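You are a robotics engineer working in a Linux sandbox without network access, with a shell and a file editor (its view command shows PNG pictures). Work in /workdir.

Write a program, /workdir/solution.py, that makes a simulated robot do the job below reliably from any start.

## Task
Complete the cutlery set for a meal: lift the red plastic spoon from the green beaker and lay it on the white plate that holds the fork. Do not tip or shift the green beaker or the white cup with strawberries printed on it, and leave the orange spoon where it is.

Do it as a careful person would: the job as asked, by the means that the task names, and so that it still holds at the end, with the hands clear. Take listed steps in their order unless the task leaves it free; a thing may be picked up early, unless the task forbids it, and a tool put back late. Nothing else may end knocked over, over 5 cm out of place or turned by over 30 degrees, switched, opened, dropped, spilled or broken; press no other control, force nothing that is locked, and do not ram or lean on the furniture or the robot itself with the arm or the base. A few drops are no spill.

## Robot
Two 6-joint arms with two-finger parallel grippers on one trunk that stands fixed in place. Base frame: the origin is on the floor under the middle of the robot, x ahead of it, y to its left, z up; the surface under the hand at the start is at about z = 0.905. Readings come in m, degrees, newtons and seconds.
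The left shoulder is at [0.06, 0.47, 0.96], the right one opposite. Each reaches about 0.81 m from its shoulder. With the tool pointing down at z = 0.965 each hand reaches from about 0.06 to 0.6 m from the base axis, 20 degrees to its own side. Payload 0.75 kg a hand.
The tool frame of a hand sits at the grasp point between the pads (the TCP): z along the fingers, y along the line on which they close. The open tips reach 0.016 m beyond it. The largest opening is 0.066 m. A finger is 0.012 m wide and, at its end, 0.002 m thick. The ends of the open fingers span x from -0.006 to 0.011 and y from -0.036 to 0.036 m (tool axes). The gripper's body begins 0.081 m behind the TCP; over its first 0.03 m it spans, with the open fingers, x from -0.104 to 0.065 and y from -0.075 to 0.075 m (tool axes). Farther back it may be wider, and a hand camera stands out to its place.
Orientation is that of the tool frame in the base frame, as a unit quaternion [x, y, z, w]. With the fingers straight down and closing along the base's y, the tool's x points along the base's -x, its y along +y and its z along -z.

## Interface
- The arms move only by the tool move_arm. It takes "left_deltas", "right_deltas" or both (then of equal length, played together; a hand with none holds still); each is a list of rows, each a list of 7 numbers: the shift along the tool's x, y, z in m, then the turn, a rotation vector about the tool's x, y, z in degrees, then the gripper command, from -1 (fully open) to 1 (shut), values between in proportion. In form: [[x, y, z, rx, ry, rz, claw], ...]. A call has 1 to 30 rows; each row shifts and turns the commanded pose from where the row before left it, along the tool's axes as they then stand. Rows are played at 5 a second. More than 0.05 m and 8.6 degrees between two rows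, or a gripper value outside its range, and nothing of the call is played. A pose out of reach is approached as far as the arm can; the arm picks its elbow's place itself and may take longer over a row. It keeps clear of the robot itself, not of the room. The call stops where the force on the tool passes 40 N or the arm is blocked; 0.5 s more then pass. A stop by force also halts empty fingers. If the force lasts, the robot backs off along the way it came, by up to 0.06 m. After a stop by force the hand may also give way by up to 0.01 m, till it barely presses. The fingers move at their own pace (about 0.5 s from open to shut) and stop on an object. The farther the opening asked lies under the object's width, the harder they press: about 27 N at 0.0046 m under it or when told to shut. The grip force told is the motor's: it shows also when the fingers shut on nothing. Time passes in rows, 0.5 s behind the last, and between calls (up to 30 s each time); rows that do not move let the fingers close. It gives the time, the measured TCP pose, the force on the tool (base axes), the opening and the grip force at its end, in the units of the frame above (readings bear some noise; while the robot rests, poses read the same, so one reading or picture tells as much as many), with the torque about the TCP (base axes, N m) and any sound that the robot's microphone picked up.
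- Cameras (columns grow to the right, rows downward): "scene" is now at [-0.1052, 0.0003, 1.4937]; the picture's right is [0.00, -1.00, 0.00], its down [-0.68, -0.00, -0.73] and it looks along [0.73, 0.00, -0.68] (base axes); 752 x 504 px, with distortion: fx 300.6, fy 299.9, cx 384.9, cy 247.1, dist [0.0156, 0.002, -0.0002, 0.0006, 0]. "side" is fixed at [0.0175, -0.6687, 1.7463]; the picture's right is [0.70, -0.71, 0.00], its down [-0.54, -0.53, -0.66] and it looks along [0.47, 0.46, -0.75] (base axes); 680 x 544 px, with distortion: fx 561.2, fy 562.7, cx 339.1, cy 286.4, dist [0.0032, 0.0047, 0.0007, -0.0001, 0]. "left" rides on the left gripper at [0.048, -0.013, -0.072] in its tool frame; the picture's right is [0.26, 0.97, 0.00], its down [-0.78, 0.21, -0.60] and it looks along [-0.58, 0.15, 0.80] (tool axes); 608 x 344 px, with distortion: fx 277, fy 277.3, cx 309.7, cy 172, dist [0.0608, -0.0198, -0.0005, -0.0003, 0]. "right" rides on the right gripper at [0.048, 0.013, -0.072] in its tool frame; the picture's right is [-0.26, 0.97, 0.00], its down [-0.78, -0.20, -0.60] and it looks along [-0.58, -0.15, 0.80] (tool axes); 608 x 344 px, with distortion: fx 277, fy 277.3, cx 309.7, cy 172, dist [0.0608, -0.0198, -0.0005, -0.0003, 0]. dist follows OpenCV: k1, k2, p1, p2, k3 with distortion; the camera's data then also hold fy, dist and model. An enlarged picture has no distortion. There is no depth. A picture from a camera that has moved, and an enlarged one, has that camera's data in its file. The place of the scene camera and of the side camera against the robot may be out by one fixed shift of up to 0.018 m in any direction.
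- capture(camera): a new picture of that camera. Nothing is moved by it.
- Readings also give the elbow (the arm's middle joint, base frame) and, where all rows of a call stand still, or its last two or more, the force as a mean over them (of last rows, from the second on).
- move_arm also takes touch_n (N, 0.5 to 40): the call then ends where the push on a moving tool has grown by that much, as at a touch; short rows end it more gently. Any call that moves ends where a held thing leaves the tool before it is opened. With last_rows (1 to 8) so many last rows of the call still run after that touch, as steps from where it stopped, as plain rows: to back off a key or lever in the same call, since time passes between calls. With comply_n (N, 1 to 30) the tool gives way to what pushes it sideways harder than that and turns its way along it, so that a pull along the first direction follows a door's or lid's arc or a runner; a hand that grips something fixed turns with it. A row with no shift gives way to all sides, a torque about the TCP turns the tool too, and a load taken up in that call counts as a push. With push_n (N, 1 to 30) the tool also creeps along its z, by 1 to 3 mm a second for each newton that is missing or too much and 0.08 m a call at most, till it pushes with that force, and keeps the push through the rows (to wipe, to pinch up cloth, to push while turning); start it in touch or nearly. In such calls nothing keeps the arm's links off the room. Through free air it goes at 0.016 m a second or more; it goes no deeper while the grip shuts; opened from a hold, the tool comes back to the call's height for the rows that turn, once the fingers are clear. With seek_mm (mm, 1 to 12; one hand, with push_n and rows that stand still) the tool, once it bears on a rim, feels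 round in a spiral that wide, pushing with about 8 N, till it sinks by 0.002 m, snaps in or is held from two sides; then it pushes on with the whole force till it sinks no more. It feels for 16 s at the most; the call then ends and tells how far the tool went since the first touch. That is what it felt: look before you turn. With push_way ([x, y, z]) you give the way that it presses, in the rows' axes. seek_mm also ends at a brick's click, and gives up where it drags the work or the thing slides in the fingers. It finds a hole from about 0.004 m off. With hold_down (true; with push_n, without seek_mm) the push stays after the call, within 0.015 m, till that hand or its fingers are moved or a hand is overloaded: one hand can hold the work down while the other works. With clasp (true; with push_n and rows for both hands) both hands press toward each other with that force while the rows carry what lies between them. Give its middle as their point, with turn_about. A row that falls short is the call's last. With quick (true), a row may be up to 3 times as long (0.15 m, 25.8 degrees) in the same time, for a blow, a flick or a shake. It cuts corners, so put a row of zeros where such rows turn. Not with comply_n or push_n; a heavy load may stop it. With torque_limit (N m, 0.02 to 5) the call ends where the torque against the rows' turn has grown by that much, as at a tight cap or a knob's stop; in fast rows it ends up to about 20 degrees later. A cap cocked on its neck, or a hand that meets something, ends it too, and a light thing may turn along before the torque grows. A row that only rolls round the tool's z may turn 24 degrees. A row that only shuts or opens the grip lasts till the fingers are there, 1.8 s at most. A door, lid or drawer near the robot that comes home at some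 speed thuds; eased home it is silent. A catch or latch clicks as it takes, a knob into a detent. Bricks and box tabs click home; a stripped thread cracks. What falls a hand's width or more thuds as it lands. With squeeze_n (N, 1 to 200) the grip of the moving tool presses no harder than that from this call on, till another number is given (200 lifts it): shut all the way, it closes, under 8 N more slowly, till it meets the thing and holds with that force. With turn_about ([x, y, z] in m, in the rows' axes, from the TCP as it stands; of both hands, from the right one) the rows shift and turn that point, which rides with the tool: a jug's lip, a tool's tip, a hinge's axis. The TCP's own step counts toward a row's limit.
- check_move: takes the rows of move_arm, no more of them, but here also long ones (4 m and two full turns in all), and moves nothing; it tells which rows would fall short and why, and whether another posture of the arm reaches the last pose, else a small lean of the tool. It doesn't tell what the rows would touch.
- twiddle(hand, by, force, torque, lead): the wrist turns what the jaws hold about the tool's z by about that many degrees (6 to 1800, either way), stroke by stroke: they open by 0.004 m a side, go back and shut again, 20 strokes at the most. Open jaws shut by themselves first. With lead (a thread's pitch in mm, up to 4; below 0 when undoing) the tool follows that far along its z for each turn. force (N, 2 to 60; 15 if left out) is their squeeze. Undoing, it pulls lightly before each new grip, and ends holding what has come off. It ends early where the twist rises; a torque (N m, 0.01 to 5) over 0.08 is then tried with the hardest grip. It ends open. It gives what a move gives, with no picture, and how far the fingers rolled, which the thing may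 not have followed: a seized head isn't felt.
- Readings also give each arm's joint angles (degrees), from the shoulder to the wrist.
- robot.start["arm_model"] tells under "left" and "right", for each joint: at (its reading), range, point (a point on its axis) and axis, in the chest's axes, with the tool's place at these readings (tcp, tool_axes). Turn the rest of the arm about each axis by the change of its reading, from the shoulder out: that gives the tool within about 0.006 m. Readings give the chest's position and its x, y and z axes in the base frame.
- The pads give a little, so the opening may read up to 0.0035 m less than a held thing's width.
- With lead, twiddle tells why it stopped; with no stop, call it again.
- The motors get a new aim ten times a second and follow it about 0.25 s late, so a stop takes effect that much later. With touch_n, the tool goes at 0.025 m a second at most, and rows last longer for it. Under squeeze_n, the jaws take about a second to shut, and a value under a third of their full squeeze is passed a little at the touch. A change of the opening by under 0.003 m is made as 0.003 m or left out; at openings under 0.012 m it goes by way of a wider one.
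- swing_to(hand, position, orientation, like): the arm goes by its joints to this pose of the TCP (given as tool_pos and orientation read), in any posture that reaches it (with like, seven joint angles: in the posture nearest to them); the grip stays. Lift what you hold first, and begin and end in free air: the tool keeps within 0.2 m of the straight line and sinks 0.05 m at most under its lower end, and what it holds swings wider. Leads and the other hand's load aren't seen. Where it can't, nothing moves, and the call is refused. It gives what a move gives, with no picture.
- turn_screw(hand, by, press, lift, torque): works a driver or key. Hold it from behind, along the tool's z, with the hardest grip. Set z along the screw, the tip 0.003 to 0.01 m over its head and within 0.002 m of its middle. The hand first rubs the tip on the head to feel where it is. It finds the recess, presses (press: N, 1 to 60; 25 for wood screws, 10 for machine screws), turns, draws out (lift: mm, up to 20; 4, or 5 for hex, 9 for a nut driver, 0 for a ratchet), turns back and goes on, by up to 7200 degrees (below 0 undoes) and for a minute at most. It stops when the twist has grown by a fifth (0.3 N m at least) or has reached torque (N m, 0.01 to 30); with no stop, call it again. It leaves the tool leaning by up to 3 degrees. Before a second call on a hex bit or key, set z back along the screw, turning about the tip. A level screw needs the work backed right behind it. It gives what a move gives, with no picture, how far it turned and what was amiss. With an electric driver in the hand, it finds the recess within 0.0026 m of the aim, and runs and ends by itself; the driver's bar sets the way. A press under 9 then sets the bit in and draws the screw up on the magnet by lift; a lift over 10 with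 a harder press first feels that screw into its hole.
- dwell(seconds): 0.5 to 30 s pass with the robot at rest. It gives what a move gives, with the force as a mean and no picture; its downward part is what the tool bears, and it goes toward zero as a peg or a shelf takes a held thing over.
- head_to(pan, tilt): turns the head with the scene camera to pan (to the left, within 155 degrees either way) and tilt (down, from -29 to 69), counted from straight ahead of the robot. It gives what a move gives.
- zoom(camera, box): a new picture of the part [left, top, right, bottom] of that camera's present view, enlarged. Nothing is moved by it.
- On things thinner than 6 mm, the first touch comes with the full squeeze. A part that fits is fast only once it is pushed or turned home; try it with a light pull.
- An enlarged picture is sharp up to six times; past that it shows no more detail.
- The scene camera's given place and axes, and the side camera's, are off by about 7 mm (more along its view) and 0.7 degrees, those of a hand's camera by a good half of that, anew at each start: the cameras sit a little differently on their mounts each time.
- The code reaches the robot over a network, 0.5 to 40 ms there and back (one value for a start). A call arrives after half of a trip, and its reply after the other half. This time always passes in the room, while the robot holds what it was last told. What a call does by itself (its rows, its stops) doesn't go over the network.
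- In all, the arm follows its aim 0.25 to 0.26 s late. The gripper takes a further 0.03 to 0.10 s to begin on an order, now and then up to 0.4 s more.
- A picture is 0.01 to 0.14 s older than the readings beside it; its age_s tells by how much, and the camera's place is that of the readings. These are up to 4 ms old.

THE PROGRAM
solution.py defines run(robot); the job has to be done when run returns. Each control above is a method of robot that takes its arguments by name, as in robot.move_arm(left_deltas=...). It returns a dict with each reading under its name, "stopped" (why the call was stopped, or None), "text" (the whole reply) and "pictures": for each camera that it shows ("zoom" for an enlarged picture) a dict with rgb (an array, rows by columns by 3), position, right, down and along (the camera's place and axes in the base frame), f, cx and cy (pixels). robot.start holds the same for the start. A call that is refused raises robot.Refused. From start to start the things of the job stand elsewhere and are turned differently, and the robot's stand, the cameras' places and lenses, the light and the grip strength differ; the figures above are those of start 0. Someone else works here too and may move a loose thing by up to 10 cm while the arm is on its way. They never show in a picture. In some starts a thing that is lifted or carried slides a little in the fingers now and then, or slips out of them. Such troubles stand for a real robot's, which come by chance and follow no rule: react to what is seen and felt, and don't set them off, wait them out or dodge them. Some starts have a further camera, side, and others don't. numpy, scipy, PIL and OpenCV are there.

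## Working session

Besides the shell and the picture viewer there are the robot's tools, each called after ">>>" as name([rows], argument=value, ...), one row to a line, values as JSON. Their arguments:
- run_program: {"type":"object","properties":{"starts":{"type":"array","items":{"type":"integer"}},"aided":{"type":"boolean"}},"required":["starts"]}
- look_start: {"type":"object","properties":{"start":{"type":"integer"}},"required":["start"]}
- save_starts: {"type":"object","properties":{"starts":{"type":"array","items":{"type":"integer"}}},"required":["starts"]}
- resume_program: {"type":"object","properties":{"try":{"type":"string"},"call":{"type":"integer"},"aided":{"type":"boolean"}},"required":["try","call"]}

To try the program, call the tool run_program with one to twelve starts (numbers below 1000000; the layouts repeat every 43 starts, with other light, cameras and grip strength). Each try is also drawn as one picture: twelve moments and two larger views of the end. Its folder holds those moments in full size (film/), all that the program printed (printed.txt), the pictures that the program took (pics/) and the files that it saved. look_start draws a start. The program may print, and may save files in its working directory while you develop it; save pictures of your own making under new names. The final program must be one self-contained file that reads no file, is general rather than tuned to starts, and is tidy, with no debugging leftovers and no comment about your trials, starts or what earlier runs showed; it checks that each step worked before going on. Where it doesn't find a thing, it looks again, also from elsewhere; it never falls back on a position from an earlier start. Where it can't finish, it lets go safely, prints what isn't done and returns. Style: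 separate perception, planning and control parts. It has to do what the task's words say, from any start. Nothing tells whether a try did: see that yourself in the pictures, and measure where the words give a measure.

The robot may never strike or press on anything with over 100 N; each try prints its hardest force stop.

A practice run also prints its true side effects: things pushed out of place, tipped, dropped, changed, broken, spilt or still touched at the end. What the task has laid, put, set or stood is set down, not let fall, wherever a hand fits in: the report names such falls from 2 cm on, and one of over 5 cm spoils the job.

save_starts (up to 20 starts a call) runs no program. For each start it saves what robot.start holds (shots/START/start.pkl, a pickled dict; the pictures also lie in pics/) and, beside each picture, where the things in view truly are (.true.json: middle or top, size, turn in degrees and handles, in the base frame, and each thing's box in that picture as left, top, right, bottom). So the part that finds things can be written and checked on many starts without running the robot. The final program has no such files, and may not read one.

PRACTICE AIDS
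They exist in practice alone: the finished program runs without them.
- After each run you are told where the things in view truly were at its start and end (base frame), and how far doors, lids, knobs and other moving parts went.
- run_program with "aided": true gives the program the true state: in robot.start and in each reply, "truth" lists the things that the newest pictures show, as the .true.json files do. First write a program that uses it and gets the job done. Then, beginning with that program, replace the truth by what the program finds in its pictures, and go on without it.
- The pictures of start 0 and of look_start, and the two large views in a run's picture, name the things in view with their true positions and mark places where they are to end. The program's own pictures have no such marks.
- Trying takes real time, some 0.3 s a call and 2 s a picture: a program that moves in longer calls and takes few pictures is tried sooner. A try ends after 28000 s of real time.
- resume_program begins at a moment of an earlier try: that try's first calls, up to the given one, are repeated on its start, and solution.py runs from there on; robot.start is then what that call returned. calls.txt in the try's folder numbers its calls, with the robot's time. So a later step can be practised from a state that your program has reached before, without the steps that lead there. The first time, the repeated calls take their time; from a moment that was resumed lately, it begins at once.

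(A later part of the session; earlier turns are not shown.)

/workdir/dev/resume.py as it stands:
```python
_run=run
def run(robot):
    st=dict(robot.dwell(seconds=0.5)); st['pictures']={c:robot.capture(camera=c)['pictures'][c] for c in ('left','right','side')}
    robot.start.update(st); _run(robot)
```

View /workdir/dev/ends_026.png

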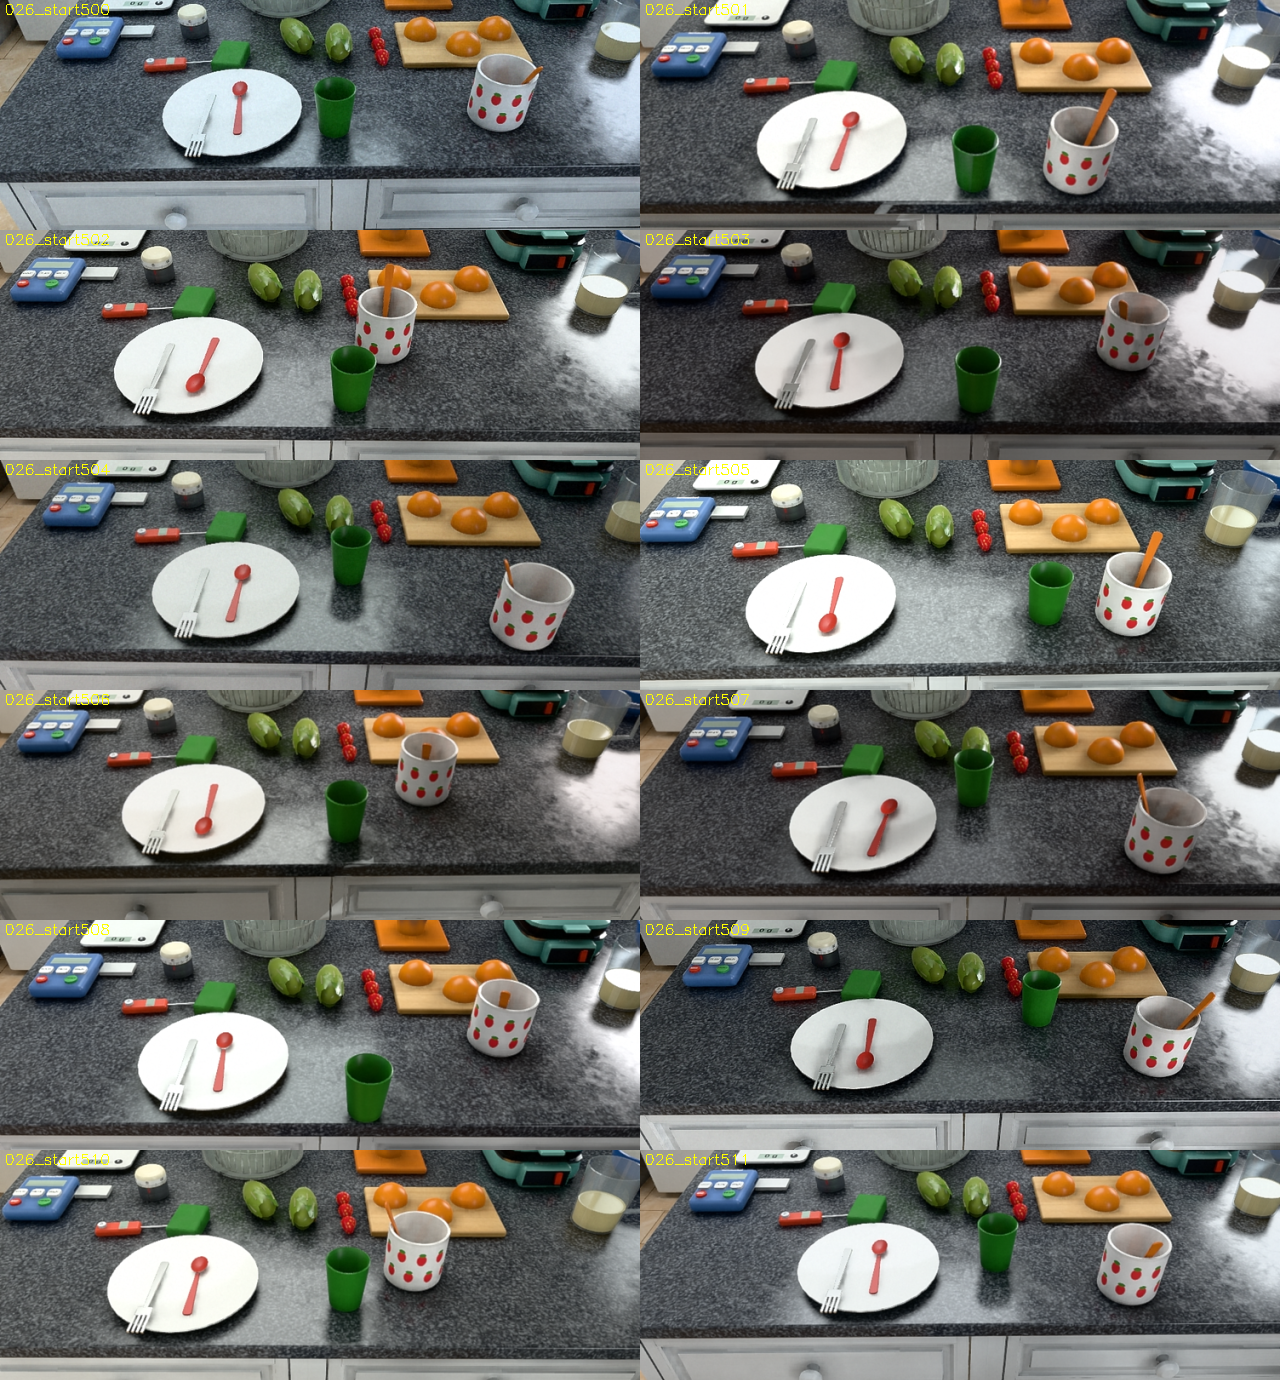

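>>> run_program(starts=[512,513,514,515,516,517,518,519,520,521,522,523])

```text
start 512: the program ran to its end; ended at 58 s after 51 calls; force stops 0; side effects: none; picture: runs/027_start512/film.png
truly, at the start (base frame, m): baby spoon middle [0.432, -0.009, 0.993], turned -105.0 degrees; dinner plate middle [0.56, 0.2, 0.914], turned 90.0 degrees; green beaker middle [0.468, -0.019, 0.948], turned -105.0 degrees; strawberry print pot middle [0.608, -0.297, 0.955], turned -23.0 degrees; fork middle [0.524, 0.248, 0.919], turned 89.0 degrees; baby spoon middle [0.597, -0.323, 0.977], turned -23.0 degrees
truly, at the end (base frame, m): baby spoon middle [0.569, 0.194, 0.914], turned -84.0 degrees; dinner plate middle [0.56, 0.2, 0.914], turned 90.0 degrees; green beaker middle [0.468, -0.019, 0.948], turned -105.0 degrees; strawberry print pot middle [0.608, -0.297, 0.955], turned -23.0 degrees; fork middle [0.524, 0.248, 0.919], turned 89.0 degrees; used green bowl middle [0.29, -0.81, 0.936], turned 130.0 degrees; baby spoon middle [0.597, -0.323, 0.977], turned -23.0 degrees; dishwasher power button middle [0.162, -0.69, 0.771], slid to -0.0 (shut 0.0, open 0.002)
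truly, parts that move: dishwasher power button slides from 0 (shut) to 2 (open) mm: -0 at the start, -0 to -0 on the way, -0 at the end; thermometer power button slides from 0 (shut) to 3 (open) mm: -0 at the start, -0 to -0 on the way, -0 at the end; top end bench drawer slides from 0 (shut) to 380 (open) mm: 0 at the start, 0 to 0 on the way, 0 at the end; dial turns from 0 (shut) to 355 (open) degrees: 0 at the start, 0 to 0 on the way, 0 at the end
The red spoon lies on the plate.

start 513: the program ran to its end; ended at 66 s after 51 calls; force stops 0; side effects: none; picture: runs/027_start513/film.png
truly, at the start (base frame, m): baby spoon middle [0.555, -0.026, 0.993], turned 170.0 degrees; dinner plate middle [0.56, 0.2, 0.914], turned 90.0 degrees; green beaker middle [0.548, -0.062, 0.948], turned 170.0 degrees; strawberry print pot middle [0.564, -0.248, 0.955], turned -76.0 degrees; fork middle [0.524, 0.248, 0.919], turned 89.0 degrees; baby spoon middle [0.537, -0.255, 0.977], turned -75.0 degrees
truly, at the end (base frame, m): baby spoon middle [0.559, 0.186, 0.912], turned -103.0 degrees; dinner plate middle [0.561, 0.198, 0.914], turned 90.0 degrees; green beaker middle [0.548, -0.062, 0.948], turned 170.0 degrees; strawberry print pot middle [0.564, -0.248, 0.955], turned -76.0 degrees; baby spoon middle [0.537, -0.255, 0.977], turned -75.0 degrees; used green bowl middle [0.29, -0.81, 0.936], turned 130.0 degrees; fork middle [0.525, 0.246, 0.919], turned 89.0 degrees; dishwasher power button middle [0.162, -0.69, 0.771], slid to -0.0 (shut 0.0, open 0.002); dishwasher program dial middle [0.102, -0.681, 0.777], turned to 0.0 degrees (shut 0.0, open 240.0)
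truly, parts that move: dishwasher power button slides from 0 (shut) to 2 (open) mm: -0 at the start, -0 to -0 on the way, -0 at the end; thermometer power button slides from 0 (shut) to 3 (open) mm: -0 at the start, -0 to -0 on the way, -0 at the end; top end bench drawer slides from 0 (shut) to 380 (open) mm: 0 at the start, 0 to 0 on the way, 0 at the end; dial turns from 0 (shut) to 355 (open) degrees: 0 at the start, 0 to 0 on the way, 0 at the end; dishwasher program dial turns from 0 (shut) to 240 (open) degrees: 0 at the start, 0 to 0 on the way, 0 at the end
The red spoon lies on the plate.

start 514: the program ran to its end; ended at 108 s after 79 calls; force stops 0; side effects: none; picture: runs/027_start514/film.png
truly, at the start (base frame, m): baby spoon middle [0.587, -0.124, 0.993], turned 43.0 degrees; dinner plate middle [0.61, 0.2, 0.914], turned 90.0 degrees; green beaker middle [0.562, -0.097, 0.948], turned 43.0 degrees; strawberry print pot middle [0.582, -0.266, 0.955], turned 105.0 degrees; used green bowl middle [0.34, -0.81, 0.936], turned 130.0 degrees; blender speed dial middle [0.27, -0.947, 0.99], turned to 0.0 degrees (shut 0.0, open 120.0); fork middle [0.574, 0.248, 0.919], turned 89.0 degrees; dishwasher power button middle [0.212, -0.69, 0.771], slid to -0.0 (shut 0.0, open 0.002); used side plate middle [0.09, -0.85, 0.914], turned 130.0 degrees; blender jug middle [0.245, -1.04, 1.158], turned -180.0 degrees; blender middle [0.27, -1.04, 0.98], turned -180.0 degrees; dishwasher program dial middle [0.152, -0.681, 0.777], turned to 0.0 degrees (shut 0.0, open 240.0)
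truly, at the end (base frame, m): baby spoon middle [0.617, 0.186, 0.914], turned -89.0 degrees; dinner plate middle [0.61, 0.2, 0.914], turned 90.0 degrees; green beaker middle [0.562, -0.097, 0.948], turned 43.0 degrees; strawberry print pot middle [0.582, -0.266, 0.955], turned 105.0 degrees; used green bowl middle [0.34, -0.81, 0.936], turned 130.0 degrees; fork middle [0.574, 0.248, 0.919], turned 88.0 degrees; baby spoon middle [0.609, -0.259, 0.977], turned 105.0 degrees; dishwasher power button middle [0.212, -0.69, 0.771], slid to -0.0 (shut 0.0, open 0.002); dishwasher program dial middle [0.152, -0.681, 0.777], turned to 0.0 degrees (shut 0.0, open 240.0)
truly, parts that move: blender speed dial turns from 0 (shut) to 120 (open) degrees: 0 at the start, 0 to 0 on the way, 0 at the end; dishwasher power button slides from 0 (shut) to 2 (open) mm: -0 at the start, -0 to -0 on the way, -0 at the end; dishwasher program dial turns from 0 (shut) to 240 (open) degrees: 0 at the start, 0 to 0 on the way, 0 at the end; inner bench cabinet drawer slides from 0 (shut) to 380 (open) mm: 0 at the start, 0 to 0 on the way, 0 at the end; thermometer power button slides from 0 (shut) to 3 (open) mm: -0 at the start, -0 to -0 on the way, -0 at the end; top end bench drawer slides from 0 (shut) to 380 (open) mm: 0 at the start, 0 to 0 on the way, 0 at the end; dial turns from 0 (shut) to 355 (open) degrees: 0 at the start, 0 to 0 on the way, 0 at the end
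The red spoon lies on the plate.

start 515: the program ran to its end; ended at 304 s after 204 calls; force stops 1, the hardest at 40 N; side effects: none; picture: runs/027_start515/film.png
truly, at the start (base frame, m): baby spoon middle [0.532, -0.072, 0.993], turned 84.0 degrees; dinner plate middle [0.56, 0.15, 0.914], turned 90.0 degrees; green beaker middle [0.495, -0.068, 0.948], turned 84.0 degrees; strawberry print pot middle [0.526, -0.243, 0.955], turned -88.0 degrees; used green bowl middle [0.29, -0.86, 0.936], turned 130.0 degrees; fork middle [0.524, 0.198, 0.919], turned 89.0 degrees; batter jug middle [0.756, -0.65, 0.965], turned -100.0 degrees
truly, at the end (base frame, m): baby spoon middle [0.557, 0.117, 0.914], turned -87.0 degrees; dinner plate middle [0.56, 0.15, 0.914], turned 90.0 degrees; green beaker middle [0.495, -0.068, 0.948], turned 84.0 degrees; strawberry print pot middle [0.526, -0.243, 0.955], turned -88.0 degrees; baby spoon middle [0.498, -0.244, 0.977], turned -88.0 degrees; fork middle [0.524, 0.198, 0.919], turned 89.0 degrees; used green bowl middle [0.29, -0.86, 0.936], turned 130.0 degrees
truly, parts that move: inner bench cabinet drawer slides from 0 (shut) to 380 (open) mm: 0 at the start, 0 to 0 on the way, 0 at the end; thermometer power button slides from 0 (shut) to 3 (open) mm: -0 at the start, -0 to -0 on the way, -0 at the end; top end bench drawer slides from 0 (shut) to 380 (open) mm: 0 at the start, 0 to 0 on the way, 0 at the end; dial turns from 0 (shut) to 355 (open) degrees: 0 at the start, 0 to 0 on the way, 0 at the end
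Setback: the right hand does not hold the spoon
The right arm fell short: stopped in row 2 (right hand): the force on the tool passed its limit at 40 N (the readings are from after the stop); the commanded pose is now the measured one
Setback: the right hand does not hold the spoon
Setback: the right hand does not hold the spoon
Setback: the right hand does not hold the spoon
The red spoon lies on the plate.

start 516: the program ran to its end; ended at 109 s after 80 calls; force stops 0; side effects: none; picture: runs/027_start516/film.png
truly, at the start (base frame, m): baby spoon middle [0.542, -0.078, 0.993], turned 100.0 degrees; dinner plate middle [0.61, 0.2, 0.914], turned 90.0 degrees; green beaker middle [0.506, -0.084, 0.948], turned 100.0 degrees; strawberry print pot middle [0.587, -0.281, 0.955], turned -137.0 degrees; used green bowl middle [0.34, -0.81, 0.936], turned 130.0 degrees; fork middle [0.574, 0.248, 0.919], turned 89.0 degrees
truly, at the end (base frame, m): baby spoon middle [0.606, 0.181, 0.913], turned -93.0 degrees; dinner plate middle [0.61, 0.2, 0.914], turned 90.0 degrees; green beaker middle [0.506, -0.084, 0.948], turned 100.0 degrees; strawberry print pot middle [0.587, -0.281, 0.955], turned -137.0 degrees; baby spoon middle [0.568, -0.26, 0.977], turned -137.0 degrees; used green bowl middle [0.34, -0.81, 0.936], turned 130.0 degrees; fork middle [0.574, 0.248, 0.919], turned 89.0 degrees; dishwasher power button middle [0.212, -0.69, 0.771], slid to -0.0 (shut 0.0, open 0.002); dishwasher program dial middle [0.152, -0.681, 0.777], turned to 0.0 degrees (shut 0.0, open 240.0)
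truly, parts that move: dishwasher power button slides from 0 (shut) to 2 (open) mm: -0 at the start, -0 to -0 on the way, -0 at the end; dishwasher program dial turns from 0 (shut) to 240 (open) degrees: 0 at the start, 0 to 0 on the way, 0 at the end; inner bench cabinet drawer slides from 0 (shut) to 380 (open) mm: 0 at the start, 0 to 0 on the way, 0 at the end; thermometer power button slides from 0 (shut) to 3 (open) mm: -0 at the start, -0 to -0 on the way, -0 at the end; top end bench drawer slides from 0 (shut) to 380 (open) mm: 0 at the start, 0 to 0 on the way, 0 at the end; dial turns from 0 (shut) to 355 (open) degrees: 0 at the start, 0 to 0 on the way, 0 at the end
The red spoon lies on the plate.

start 517: the program ran to its end; ended at 102 s after 74 calls; force stops 0; side effects: none; picture: runs/027_start517/film.png
truly, at the start (base frame, m): baby spoon middle [0.642, -0.112, 0.993], turned 9.0 degrees; dinner plate middle [0.61, 0.15, 0.914], turned 90.0 degrees; green beaker middle [0.636, -0.076, 0.948], turned 9.0 degrees; strawberry print pot middle [0.613, -0.348, 0.955], turned -159.0 degrees; used green bowl middle [0.34, -0.86, 0.936], turned 130.0 degrees; blender speed dial middle [0.27, -0.997, 0.99], turned to 0.0 degrees (shut 0.0, open 120.0); dishwasher power button middle [0.212, -0.74, 0.771], slid to -0.0 (shut 0.0, open 0.002); fork middle [0.574, 0.198, 0.919], turned 89.0 degrees; used side plate middle [0.09, -0.9, 0.914], turned 130.0 degrees; blender jug middle [0.245, -1.09, 1.158], turned -180.0 degrees; blender middle [0.27, -1.09, 0.98], turned -180.0 degrees
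truly, at the end (base frame, m): baby spoon middle [0.619, 0.134, 0.914], turned 90.0 degrees; dinner plate middle [0.61, 0.151, 0.914], turned 90.0 degrees; green beaker middle [0.636, -0.076, 0.948], turned 9.0 degrees; strawberry print pot middle [0.613, -0.348, 0.955], turned -159.0 degrees; baby spoon middle [0.603, -0.321, 0.977], turned -159.0 degrees; used green bowl middle [0.34, -0.86, 0.936], turned 130.0 degrees
truly, parts that move: blender speed dial turns from 0 (shut) to 120 (open) degrees: 0 at the start, 0 to 0 on the way, 0 at the end; dishwasher power button slides from 0 (shut) to 2 (open) mm: -0 at the start, -0 to -0 on the way, -0 at the end; inner bench cabinet drawer slides from 0 (shut) to 380 (open) mm: 0 at the start, 0 to 0 on the way, 0 at the end; thermometer power button slides from 0 (shut) to 3 (open) mm: -0 at the start, -0 to -0 on the way, -0 at the end; top end bench drawer slides from 0 (shut) to 380 (open) mm: 0 at the start, 0 to 0 on the way, 0 at the end; dial turns from 0 (shut) to 355 (open) degrees: 0 at the start, 0 to 0 on the way, 0 at the end; label maker print button slides from 0 (shut) to 3 (open) mm: -0 at the start, -0 to -0 on the way, -0 at the end
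The red spoon lies on the plate.

start 518: the program ran to its end; ended at 56 s after 48 calls; force stops 0; side effects: none; picture: runs/027_start518/film.png
truly, at the start (base frame, m): baby spoon middle [0.45, 0.029, 0.993], turned 178.0 degrees; dinner plate middle [0.56, 0.2, 0.914], turned 90.0 degrees; green beaker middle [0.449, -0.008, 0.948], turned 178.0 degrees; strawberry print pot middle [0.524, -0.157, 0.955], turned 176.0 degrees; fork middle [0.524, 0.248, 0.919], turned 89.0 degrees; baby spoon middle [0.526, -0.129, 0.977], turned 176.0 degrees; thermometer power button middle [0.717, 0.386, 0.924], slid to -0.0 (shut 0.0, open 0.003); probe thermometer middle [0.726, 0.301, 0.913], turned -174.0 degrees; green sponge middle [0.732, 0.223, 0.92]
truly, at the end (base frame, m): baby spoon middle [0.553, 0.181, 0.914], turned -93.0 degrees; dinner plate middle [0.56, 0.2, 0.914], turned 90.0 degrees; green beaker middle [0.449, -0.008, 0.948], turned 178.0 degrees; strawberry print pot middle [0.524, -0.157, 0.955], turned 176.0 degrees; used green bowl middle [0.29, -0.81, 0.936], turned 130.0 degrees; fork middle [0.524, 0.248, 0.919], turned 89.0 degrees; dishwasher power button middle [0.162, -0.69, 0.771], slid to -0.0 (shut 0.0, open 0.002); dishwasher program dial middle [0.102, -0.681, 0.777], turned to 0.0 degrees (shut 0.0, open 240.0)
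truly, parts that move: thermometer power button slides from 0 (shut) to 3 (open) mm: -0 at the start, -0 to -0 on the way, -0 at the end; dishwasher power button slides from 0 (shut) to 2 (open) mm: -0 at the start, -0 to -0 on the way, -0 at the end; dishwasher program dial turns from 0 (shut) to 240 (open) degrees: 0 at the start, 0 to 0 on the way, 0 at the end; top end bench drawer slides from 0 (shut) to 380 (open) mm: 0 at the start, 0 to 0 on the way, 0 at the end; dial turns from 0 (shut) to 355 (open) degrees: 0 at the start, 0 to 0 on the way, 0 at the end
The red spoon lies on the plate.

start 519: the program ran to its end; ended at 62 s after 51 calls; force stops 0; side effects: none; picture: runs/027_start519/film.png
truly, at the start (base frame, m): baby spoon middle [0.489, 0.018, 0.993], turned 112.0 degrees; dinner plate middle [0.56, 0.2, 0.914], turned 90.0 degrees; green beaker middle [0.455, 0.004, 0.948], turned 112.0 degrees; strawberry print pot middle [0.601, -0.309, 0.955], turned -13.0 degrees; used green bowl middle [0.29, -0.81, 0.936], turned 130.0 degrees; fork middle [0.524, 0.248, 0.919], turned 89.0 degrees; thermometer power button middle [0.717, 0.386, 0.924], slid to -0.0 (shut 0.0, open 0.003); probe thermometer middle [0.726, 0.3, 0.913], turned -174.0 degrees; batter jug middle [0.756, -0.6, 0.965], turned -100.0 degrees; green sponge middle [0.732, 0.223, 0.92]; baby spoon middle [0.594, -0.336, 0.977], turned -14.0 degrees; measuring jug middle [0.742, -0.82, 0.975], turned 150.0 degrees
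truly, at the end (base frame, m): baby spoon middle [0.561, 0.191, 0.912], turned 92.0 degrees; dinner plate middle [0.56, 0.2, 0.914], turned 90.0 degrees; green beaker middle [0.455, 0.004, 0.948], turned 112.0 degrees; strawberry print pot middle [0.601, -0.309, 0.955], turned -13.0 degrees; used green bowl middle [0.29, -0.81, 0.936], turned 130.0 degrees; baby spoon middle [0.594, -0.336, 0.977], turned -14.0 degrees; fork middle [0.524, 0.248, 0.919], turned 89.0 degrees; dishwasher power button middle [0.162, -0.69, 0.771], slid to -0.0 (shut 0.0, open 0.002)
truly, parts that move: thermometer power button slides from 0 (shut) to 3 (open) mm: -0 at the start, -0 to -0 on the way, -0 at the end; dishwasher power button slides from 0 (shut) to 2 (open) mm: -0 at the start, -0 to -0 on the way, -0 at the end; dial turns from 0 (shut) to 355 (open) degrees: 0 at the start, 0 to 0 on the way, 0 at the end; top end bench drawer slides from 0 (shut) to 380 (open) mm: 0 at the start, 0 to 0 on the way, 0 at the end
The red spoon lies on the plate.

start 520: the program ran to its end; ended at 107 s after 72 calls; force stops 0; side effects: none; picture: runs/027_start520/film.png
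truly, at the start (base frame, m): baby spoon middle [0.537, -0.03, 0.993], turned -61.0 degrees; dinner plate middle [0.56, 0.2, 0.914], turned 90.0 degrees; green beaker middle [0.569, -0.012, 0.948], turned -61.0 degrees; strawberry print pot middle [0.583, -0.172, 0.955], turned 138.0 degrees; used green bowl middle [0.29, -0.81, 0.936], turned 130.0 degrees; fork middle [0.524, 0.248, 0.919], turned 89.0 degrees; batter jug middle [0.756, -0.6, 0.965], turned -100.0 degrees; measuring jug middle [0.742, -0.82, 0.975], turned 150.0 degrees
truly, at the end (base frame, m): baby spoon middle [0.562, 0.193, 0.912], turned 90.0 degrees; dinner plate middle [0.56, 0.2, 0.914], turned 90.0 degrees; green beaker middle [0.569, -0.012, 0.948], turned -61.0 degrees; strawberry print pot middle [0.583, -0.172, 0.955], turned 138.0 degrees; fork middle [0.524, 0.248, 0.919], turned 89.0 degrees; used green bowl middle [0.29, -0.81, 0.936], turned 130.0 degrees
truly, parts that move: inner bench cabinet drawer slides from 0 (shut) to 380 (open) mm: 0 at the start, 0 to 0 on the way, 0 at the end; thermometer power button slides from 0 (shut) to 3 (open) mm: -0 at the start, -0 to -0 on the way, -0 at the end; top end bench drawer slides from 0 (shut) to 380 (open) mm: 0 at the start, 0 to 0 on the way, 0 at the end; dial turns from 0 (shut) to 355 (open) degrees: 0 at the start, 0 to 0 on the way, 0 at the end
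The red spoon lies on the plate.

start 521: the program ran to its end; ended at 106 s after 74 calls; force stops 0; side effects: none; picture: runs/027_start521/film.png
truly, at the start (base frame, m): baby spoon middle [0.615, -0.046, 0.993], turned 86.0 degrees; dinner plate middle [0.56, 0.15, 0.914], turned 90.0 degrees; green beaker middle [0.578, -0.043, 0.948], turned 86.0 degrees; strawberry print pot middle [0.474, -0.217, 0.955], turned -42.0 degrees; baby spoon middle [0.455, -0.238, 0.977], turned -42.0 degrees; fork middle [0.524, 0.198, 0.919], turned 89.0 degrees
truly, at the end (base frame, m): baby spoon middle [0.56, 0.135, 0.913], turned -91.0 degrees; dinner plate middle [0.56, 0.15, 0.914], turned 90.0 degrees; green beaker middle [0.578, -0.043, 0.948], turned 86.0 degrees; strawberry print pot middle [0.474, -0.217, 0.955], turned -42.0 degrees; baby spoon middle [0.455, -0.238, 0.977], turned -42.0 degrees; fork middle [0.524, 0.198, 0.919], turned 89.0 degrees; used green bowl middle [0.29, -0.86, 0.936], turned 130.0 degrees
truly, parts that move: thermometer power button slides from 0 (shut) to 3 (open) mm: -0 at the start, -0 to -0 on the way, -0 at the end; dial turns from 0 (shut) to 355 (open) degrees: 0 at the start, 0 to 0 on the way, 0 at the end; top end bench drawer slides from 0 (shut) to 380 (open) mm: 0 at the start, 0 to 0 on the way, 0 at the end
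The red spoon lies on the plate.

start 522: the program ran to its end; ended at 104 s after 70 calls; force stops 0; side effects: none; picture: runs/027_start522/film.png
truly, at the start (base frame, m): baby spoon middle [0.61, -0.018, 0.993], turned -12.0 degrees; dinner plate middle [0.56, 0.2, 0.914], turned 90.0 degrees; green beaker middle [0.618, 0.018, 0.948], turned -12.0 degrees; strawberry print pot middle [0.562, -0.282, 0.955], turned -114.0 degrees; fork middle [0.524, 0.248, 0.919], turned 89.0 degrees; baby spoon middle [0.536, -0.271, 0.977], turned -114.0 degrees; thermometer power button middle [0.717, 0.386, 0.924], slid to -0.0 (shut 0.0, open 0.003); probe thermometer middle [0.726, 0.3, 0.913], turned -174.0 degrees; green sponge middle [0.732, 0.223, 0.92]
truly, at the end (base frame, m): baby spoon middle [0.558, 0.19, 0.913], turned 90.0 degrees; dinner plate middle [0.56, 0.2, 0.914], turned 90.0 degrees; green beaker middle [0.618, 0.018, 0.948], turned -12.0 degrees; strawberry print pot middle [0.562, -0.282, 0.955], turned -114.0 degrees; baby spoon middle [0.536, -0.271, 0.977], turned -114.0 degrees; fork middle [0.524, 0.248, 0.919], turned 89.0 degrees; used green bowl middle [0.29, -0.81, 0.936], turned 130.0 degrees; dishwasher power button middle [0.162, -0.69, 0.771], slid to -0.0 (shut 0.0, open 0.002)
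truly, parts that move: thermometer power button slides from 0 (shut) to 3 (open) mm: -0 at the start, -0 to -0 on the way, -0 at the end; dishwasher power button slides from 0 (shut) to 2 (open) mm: -0 at the start, -0 to -0 on the way, -0 at the end; inner bench cabinet drawer slides from 0 (shut) to 380 (open) mm: 0 at the start, 0 to 0 on the way, 0 at the end; top end bench drawer slides from 0 (shut) to 380 (open) mm: 0 at the start, 0 to 0 on the way, 0 at the end; dial turns from 0 (shut) to 355 (open) degrees: 0 at the start, 0 to 0 on the way, 0 at the end
The red spoon lies on the plate.

start 523: the program ran to its end; ended at 55 s after 47 calls; force stops 0; side effects: none; picture: runs/027_start523/film.png
truly, at the start (base frame, m): baby spoon middle [0.429, 0.003, 0.993], turned -82.0 degrees; dinner plate middle [0.56, 0.2, 0.914], turned 90.0 degrees; green beaker middle [0.466, 0.008, 0.948], turned -82.0 degrees; strawberry print pot middle [0.537, -0.244, 0.955], turned -55.0 degrees; fork middle [0.524, 0.248, 0.919], turned 89.0 degrees; baby spoon middle [0.514, -0.26, 0.977], turned -55.0 degrees
truly, at the end (base frame, m): baby spoon middle [0.546, 0.168, 0.915], turned -102.0 degrees; dinner plate middle [0.56, 0.2, 0.914], turned 90.0 degrees; green beaker middle [0.466, 0.008, 0.948], turned -82.0 degrees; strawberry print pot middle [0.537, -0.244, 0.955], turned -55.0 degrees; baby spoon middle [0.514, -0.26, 0.977], turned -55.0 degrees; used green bowl middle [0.29, -0.81, 0.936], turned 130.0 degrees; fork middle [0.524, 0.248, 0.919], turned 89.0 degrees; dishwasher power button middle [0.162, -0.69, 0.771], slid to -0.0 (shut 0.0, open 0.002); dishwasher program dial middle [0.102, -0.681, 0.777], turned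 to 0.0 degrees (shut 0.0, open 240.0)
truly, parts that move: dishwasher program dial turns from 0 (shut) to 240 (open) degrees: 0 at the start, 0 to 0 on the way, 0 at the end; dishwasher power button slides from 0 (shut) to 2 (open) mm: -0 at the start, -0 to -0 on the way, -0 at the end; thermometer power button slides from 0 (shut) to 3 (open) mm: -0 at the start, -0 to -0 on the way, -0 at the end; top end bench drawer slides from 0 (shut) to 380 (open) mm: 0 at the start, 0 to 0 on the way, 0 at the end; dial turns from 0 (shut) to 355 (open) degrees: 0 at the start, 0 to 0 on the way, 0 at the end
The red spoon lies on the plate.
```

View /workdir/runs/027_start515/film.png

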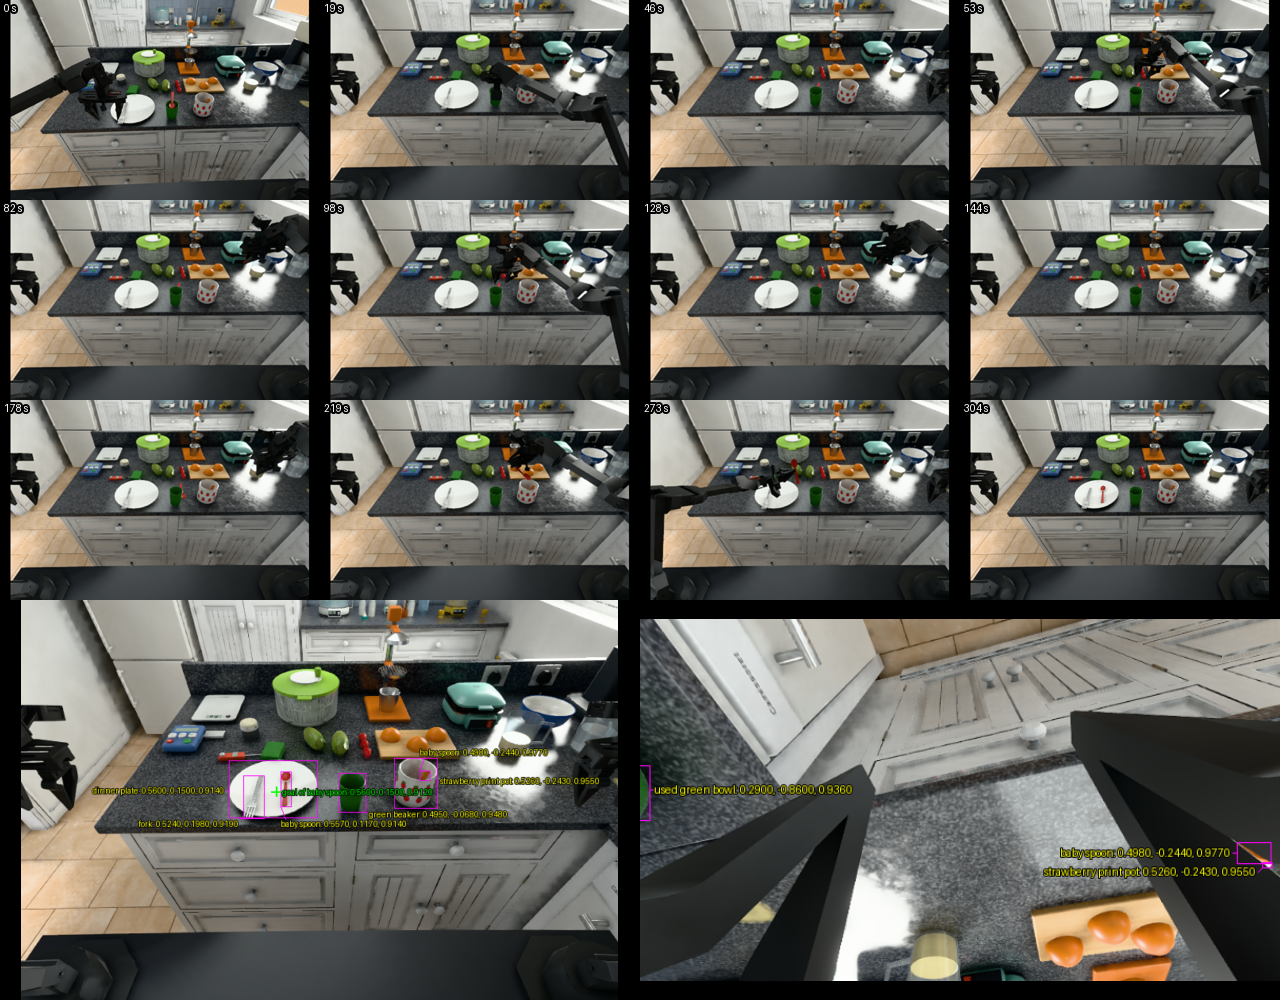

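```bash
cd /workdir && cmp solution.py runs/027_start515/solution.py && ls runs/027_start515/pics | grep png | tr '\n' ' '; echo; cut -c1-110 runs/027_start515/calls.txt | head -70; cat dev/tile.py; cat dev/src/dbg.py 2>/dev/null || cat dev/dbg.py
```

```text
000_left.png 000_right.png 000_scene.png 000_side.png 004_scene.png 005_zoom.png 008_right.png 009_scene.png 010_zoom.png 016_right.png 018_right.png 024_right.png 029_right.png 037_scene.png 038_zoom.png 039_scene.png 040_zoom.png 041_side.png 042_zoom.png 045_right.png 046_scene.png 047_zoom.png 050_right.png 057_right.png 067_right.png 075_scene.png 076_zoom.png 077_scene.png 078_zoom.png 079_side.png 080_zoom.png 083_right.png 084_scene.png 085_zoom.png 090_right.png 092_right.png 104_right.png 112_scene.png 113_zoom.png 114_scene.png 115_zoom.png 116_side.png 117_zoom.png 119_right.png 124_right.png 125_scene.png 126_zoom.png 130_right.png 132_right.png 142_right.png 149_scene.png 150_zoom.png 152_right.png 153_scene.png 154_zoom.png 157_right.png 161_right.png 169_right.png 175_right.png 178_left.png 181_left.png 186_left.png 193_left.png 202_left.png 210_left.png 213_left.png 214_scene.png 215_zoom.png 216_left.png 232_scene.png 233_zoom.png 
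1 2.0 s swing_to
2 3.4 s swing_to
3 4.5 s head_to
4 4.5 s capture
5 4.5 s zoom
6 13.7 s move_arm
7 13.7 s capture
8 13.9 s capture
9 13.9 s zoom
10 16.4 s move_arm
11 17.8 s move_arm
12 19.1 s move_arm
13 20.0 s move_arm
14 20.0 s capture
15 21.7 s move_arm
16 21.7 s capture
17 23.2 s move_arm
18 24.1 s move_arm
19 25.4 s move_arm
20 26.3 s move_arm
21 26.3 s capture
22 29.8 s move_arm
23 30.9 s move_arm
24 32.8 s move_arm
25 32.8 s capture
26 39.8 s move_arm
27 42.5 s move_arm
28 43.2 s swing_to
29 44.7 s move_arm
30 45.7 s head_to
31 45.7 s capture
32 45.8 s zoom
33 46.6 s capture
34 46.6 s zoom
35 47.2 s capture
36 47.3 s zoom
37 52.7 s move_arm
38 52.7 s capture
39 52.9 s capture
40 52.9 s zoom
41 56.5 s move_arm
42 57.6 s move_arm
43 57.6 s capture
44 58.9 s move_arm
45 59.8 s move_arm
46 61.3 s move_arm
47 62.4 s move_arm
48 63.7 s move_arm
49 63.7 s capture
50 64.8 s move_arm
51 65.6 s move_arm
52 66.3 s move_arm
53 67.0 s move_arm
54 71.5 s move_arm
55 72.7 s move_arm
56 75.0 s move_arm
57 75.0 s capture
58 81.9 s move_arm
59 85.6 s move_arm
60 86.4 s swing_to
61 87.9 s move_arm
62 88.9 s head_to
63 88.9 s capture
64 88.9 s zoom
65 89.8 s capture
66 89.8 s zoom
67 90.5 s capture
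68 90.5 s zoom
69 97.6 s move_arm
70 97.6 s capture
import sys,cv2,numpy as np
out=sys.argv[1]; nc=int(sys.argv[2]); sc=float(sys.argv[3]); ims=[]
for f in sys.argv[4:]:
    im=cv2.imread(f); im=cv2.resize(im,None,fx=sc,fy=sc,interpolation=cv2.INTER_AREA if sc<1 else cv2.INTER_CUBIC)
    cv2.putText(im,'/'.join(f.split('/')[-3:]).replace('/pics','')[-34:],(4,14),0,0.45,(0,255,255),1); ims.append(im)
H=max(i.shape[0] for i in ims);W=max(i.shape[1] for i in ims)
ims=[cv2.copyMakeBorder(i,0,H-i.shape[0],0,W-i.shape[1],0) for i in ims]
while len(ims)%nc: ims.append(ims[0]*0)
cv2.imwrite(out,np.vstack([np.hstack(ims[k:k+nc]) for k in range(0,len(ims),nc)]))
import pickle,traceback,time
np.set_printoptions(suppress=True,precision=1,linewidth=200)
LOG=[]; NOTE=open('notes.txt','w',buffering=1); STATE={'n':0,'k':0,'t':0}
def say(*a): print(f"[{STATE['n']} {STATE['t']:.0f}s]",*a,file=NOTE)
class Proxy:
    def __init__(s,r): s._r=r; s.start=r.start; s.Refused=r.Refused
    def __getattr__(s,n):
        def f(**k):
            STATE['n']+=1
            try: r=getattr(s._r,n)(**k)
            except s._r.Refused as e: say('REFUSED',n,e); raise
            STATE['t']=r.get('time_s',STATE['t']); LOG.append((n,k,r))
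            if r.get('stopped'): say('STOP',n,r['stopped'])
            for line in r.get('text','').split('\n'):
                if 'sound' in line or 'heard' in line: say('SOUND',line[:200])
            if 'truth' in r: STATE['truth']=r['truth']
            return r
        return f
_V=View.__init__
def _vi(s,p): _V(s,p); s.rgb=p['rgb']
View.__init__=_vi
_fit=search_outlines
def search_outlines(view,things,mount,ms,reach,covers=()):
    f=_fit(view,things,mount,ms,reach,covers)
    if reach>8:
        im=np.ascontiguousarray(view.rgb[...,::-1])
        for th,col in((things,(255,128,0)),([t.at(inverse(f.correction)@t.pose) for t in f.things],(0,255,255))):
            for p,n in outlines(view,th,covers):
                for u in view.project(p): cv2.circle(im,(int(round(u[0])),int(round(u[1]))),1,col,-1)
        STATE['k']+=1; cv2.imwrite(f"fit{STATE['k']:02d}.jpg",im)
        tw=twist_of(inverse(mount)@f.correction@mount)
        say(f"  fit{STATE['k']:02d} r{reach:.0f} q",np.round(np.array(f.quality)*100),f.seen,'d',tw[:3]*1000,tw[3:]/DEG)
    return f
def gs(g): return f"x{g.x*1000:.0f} roll{g.roll/DEG:.0f} lean{g.lean/DEG:.0f} flip{g.flip>1:d} skew{g.skew/DEG:.0f}"
def wrap(cls,name,show):
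    old=getattr(cls,name)
    def f(s,*a,**k):
        r=None
        try: r=old(s,*a,**k); return r
        except Setback as e: say('SETBACK in',name,e); raise
        finally:
            t=show(s,a,r)
            if t: say(name,t)
    setattr(cls,name,f)
def gripstr(s):
    if s.grip is None: return 'none'
    T=inverse(s.grip)@shift(*PINCH); y=T[:3,1]; z=T[:3,2]
    return f"pinch{T[:3,3]*1000} roll{np.degrees(np.arctan(-y[2]/y[1])):.0f} lean{np.degrees(np.arcsin(-z[0])):.0f} skew{np.degrees(np.arcsin(y[0])):.0f}"
wrap(Arm,'settle',lambda s,a,r:f"{s.side[0]} q{np.round(s.joints/DEG)} miss{(s.kin.tool(s.joints)[:3,3]-s.kin.tool(a[0])[:3,3])*1000} lag{(s.aim-s.joints)/DEG}")
wrap(Arm,'shut',lambda s,a,r:f"{s.side[0]} first {LOG[-2][2][s.side+'_opening']} {LOG[-2][2]['time_s']-[l for l in LOG[:-2] if 'time_s' in l[2]][-1][2]['time_s']:.1f}s opening {s.opening*1000:.1f} force {LOG[-1][2].get(s.side+'_finger_force')}")
wrap(Arm,'check_grip',lambda s,a,r:f"{s.side[0]} opening {s.opening*1000:.1f} {gripstr(s)}")
wrap(Arm,'ease_off',lambda s,a,r:f'z {s.reading[2,3]:.4f}')
wrap(Arm,'touch_down',lambda s,a,r:f"{s.side[0]} {r} read z {s.reading[2,3]:.4f} corrected {s.tool[:3,3]*1000}")
wrap(Job,'survey',lambda s,a,r:s.scene and f"{s.scene.support} spoon{s.scene.spoon.place*1000} beaker{s.scene.beaker.place[:2]*1000} cup{s.scene.cup.place[:2]*1000} plate{s.scene.plate.place[:2]*1000}")
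_take=Job.close_on
def take(s,arm,g,*a,**k): say('TAKE',arm.side,gs(g),'cam',arm.mount.shifts[arm.mount.score.argmax()]*1000); return _take(s,arm,g,*a,**k)
Job.close_on=take
wrap(Job,'lay',lambda s,a,r:'done')
def run(robot):
    try: Job(Proxy(robot)).carry_out()
    except Exception: traceback.print_exc(file=NOTE); print('CRASH')
    for t in STATE.get('truth',[]):
        if 'spoon' in t['name']: say('truth',t['centre'],t['tilt'])
    say('END'); pickle.dump((robot.start,LOG),open('log.pkl','wb'))
_att=Job.attempt
def att(s,action,*a):
    def g():
        try: return action(*a)
        except ValueError: traceback.print_exc(file=NOTE); raise
    return _att(s,g)
Job.attempt=att
```

```bash
cd /workdir && P=runs/027_start515/pics; python3 dev/tile.py dev/m1.png 3 0.72 $P/008_right.png $P/016_right.png $P/018_right.png $P/024_right.png $P/029_right.png $P/045_right.png $P/050_right.png $P/057_right.png $P/067_right.png $P/090_right.png $P/092_right.png $P/104_right.png $P/130_right.png $P/132_right.png $P/142_right.png; python3 - <<'EOF'
import cv2,numpy as np
P='/workdir/runs/027_start515/pics/'
ims=[]
for n in ('005','038','076','113','150','233'):
    im=cv2.imread(P+n+'_zoom.png'); H,W=im.shape[:2]
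    c=im[int(.3*H):int(.85*H),int(.4*W):int(.8*W)]; c=cv2.resize(c,(430,int(430*c.shape[0]/c.shape[1]))); cv2.putText(c,n,(4,14),0,.5,(0,255,255),1); ims.append(cv2.resize(c,(430,300)))
cv2.imwrite('/workdir/dev/m2.png',np.vstack([np.hstack(ims[:3]),np.hstack(ims[3:])]))
EOF
```

```text
(no output)
```

View /workdir/dev/m1.png

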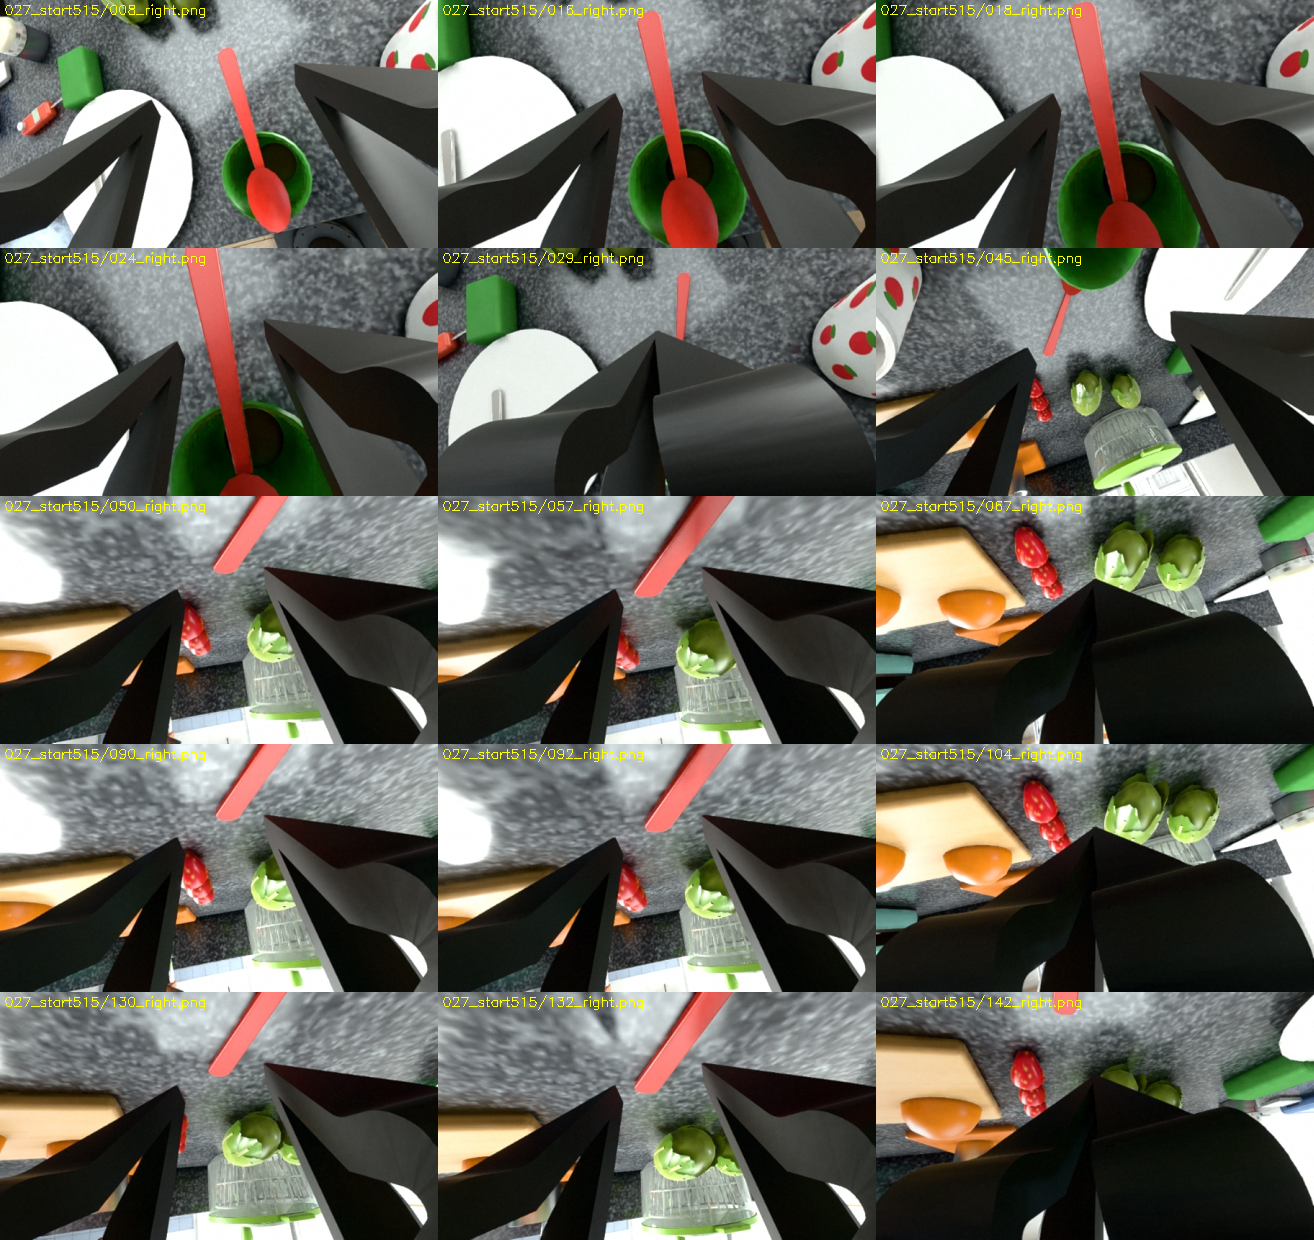

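View /workdir/dev/m2.png

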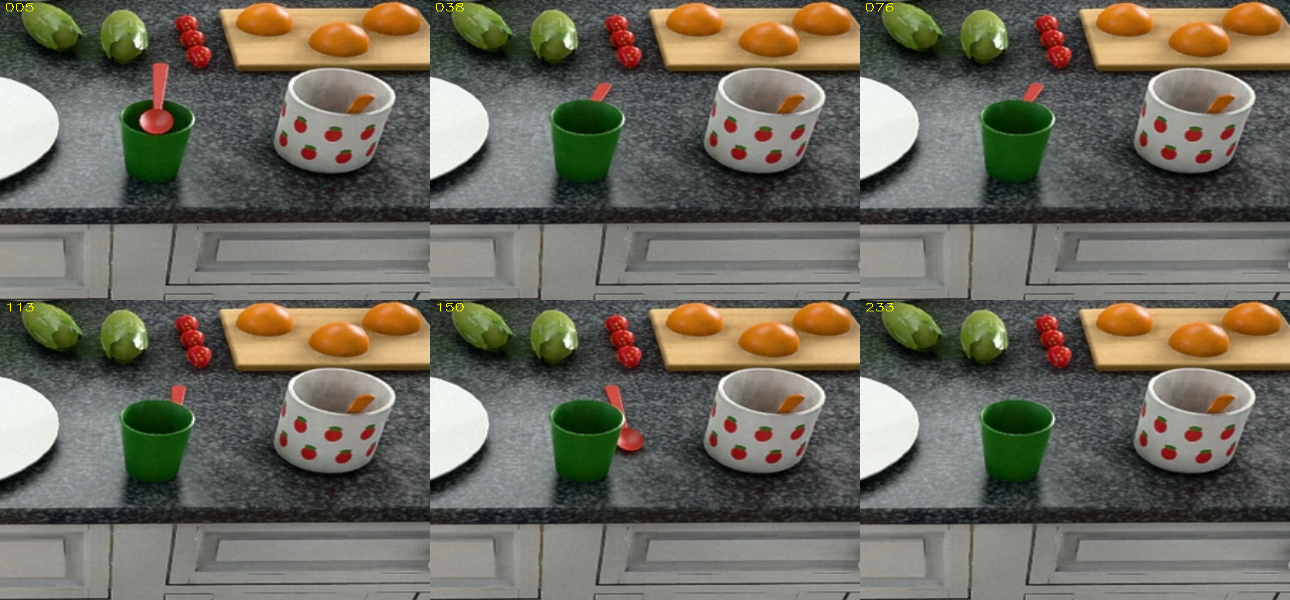

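```bash
cd /workdir && cp solution.py dev/final_v1.py && cat dev/build.py; cat dev/src/resume.py; cat > solution.py <<'EOF'
def run(robot):
    s = robot.start
    print({k: v for k, v in s.items() if k.startswith('right') or k in ('time_s', 'stopped')})
    print([l for l in s.get('text', '').split('\n') if 'sound' in l or 'stop' in l or 'left the' in l])
    print([(t['name'], t['centre'], t.get('tilt')) for t in s.get('truth', []) if 'spoon' in t['name']])
EOF
```

```text
import glob,sys
src=''.join(open(f).read() for f in sorted(glob.glob('/workdir/dev/src/[a-y]_*.py')))
open('/workdir/dev/main.py','w').write(src.rstrip()+'\n')
if len(sys.argv)>1:
    tail=''.join(open('/workdir/dev/'+f).read() for f in sys.argv[1:] if f!='clean')
    open('/workdir/solution.py','w').write(src.rstrip()+'\n'+('\n\n'+tail if tail else ''))cat: dev/src/resume.py: No such file or directory
```

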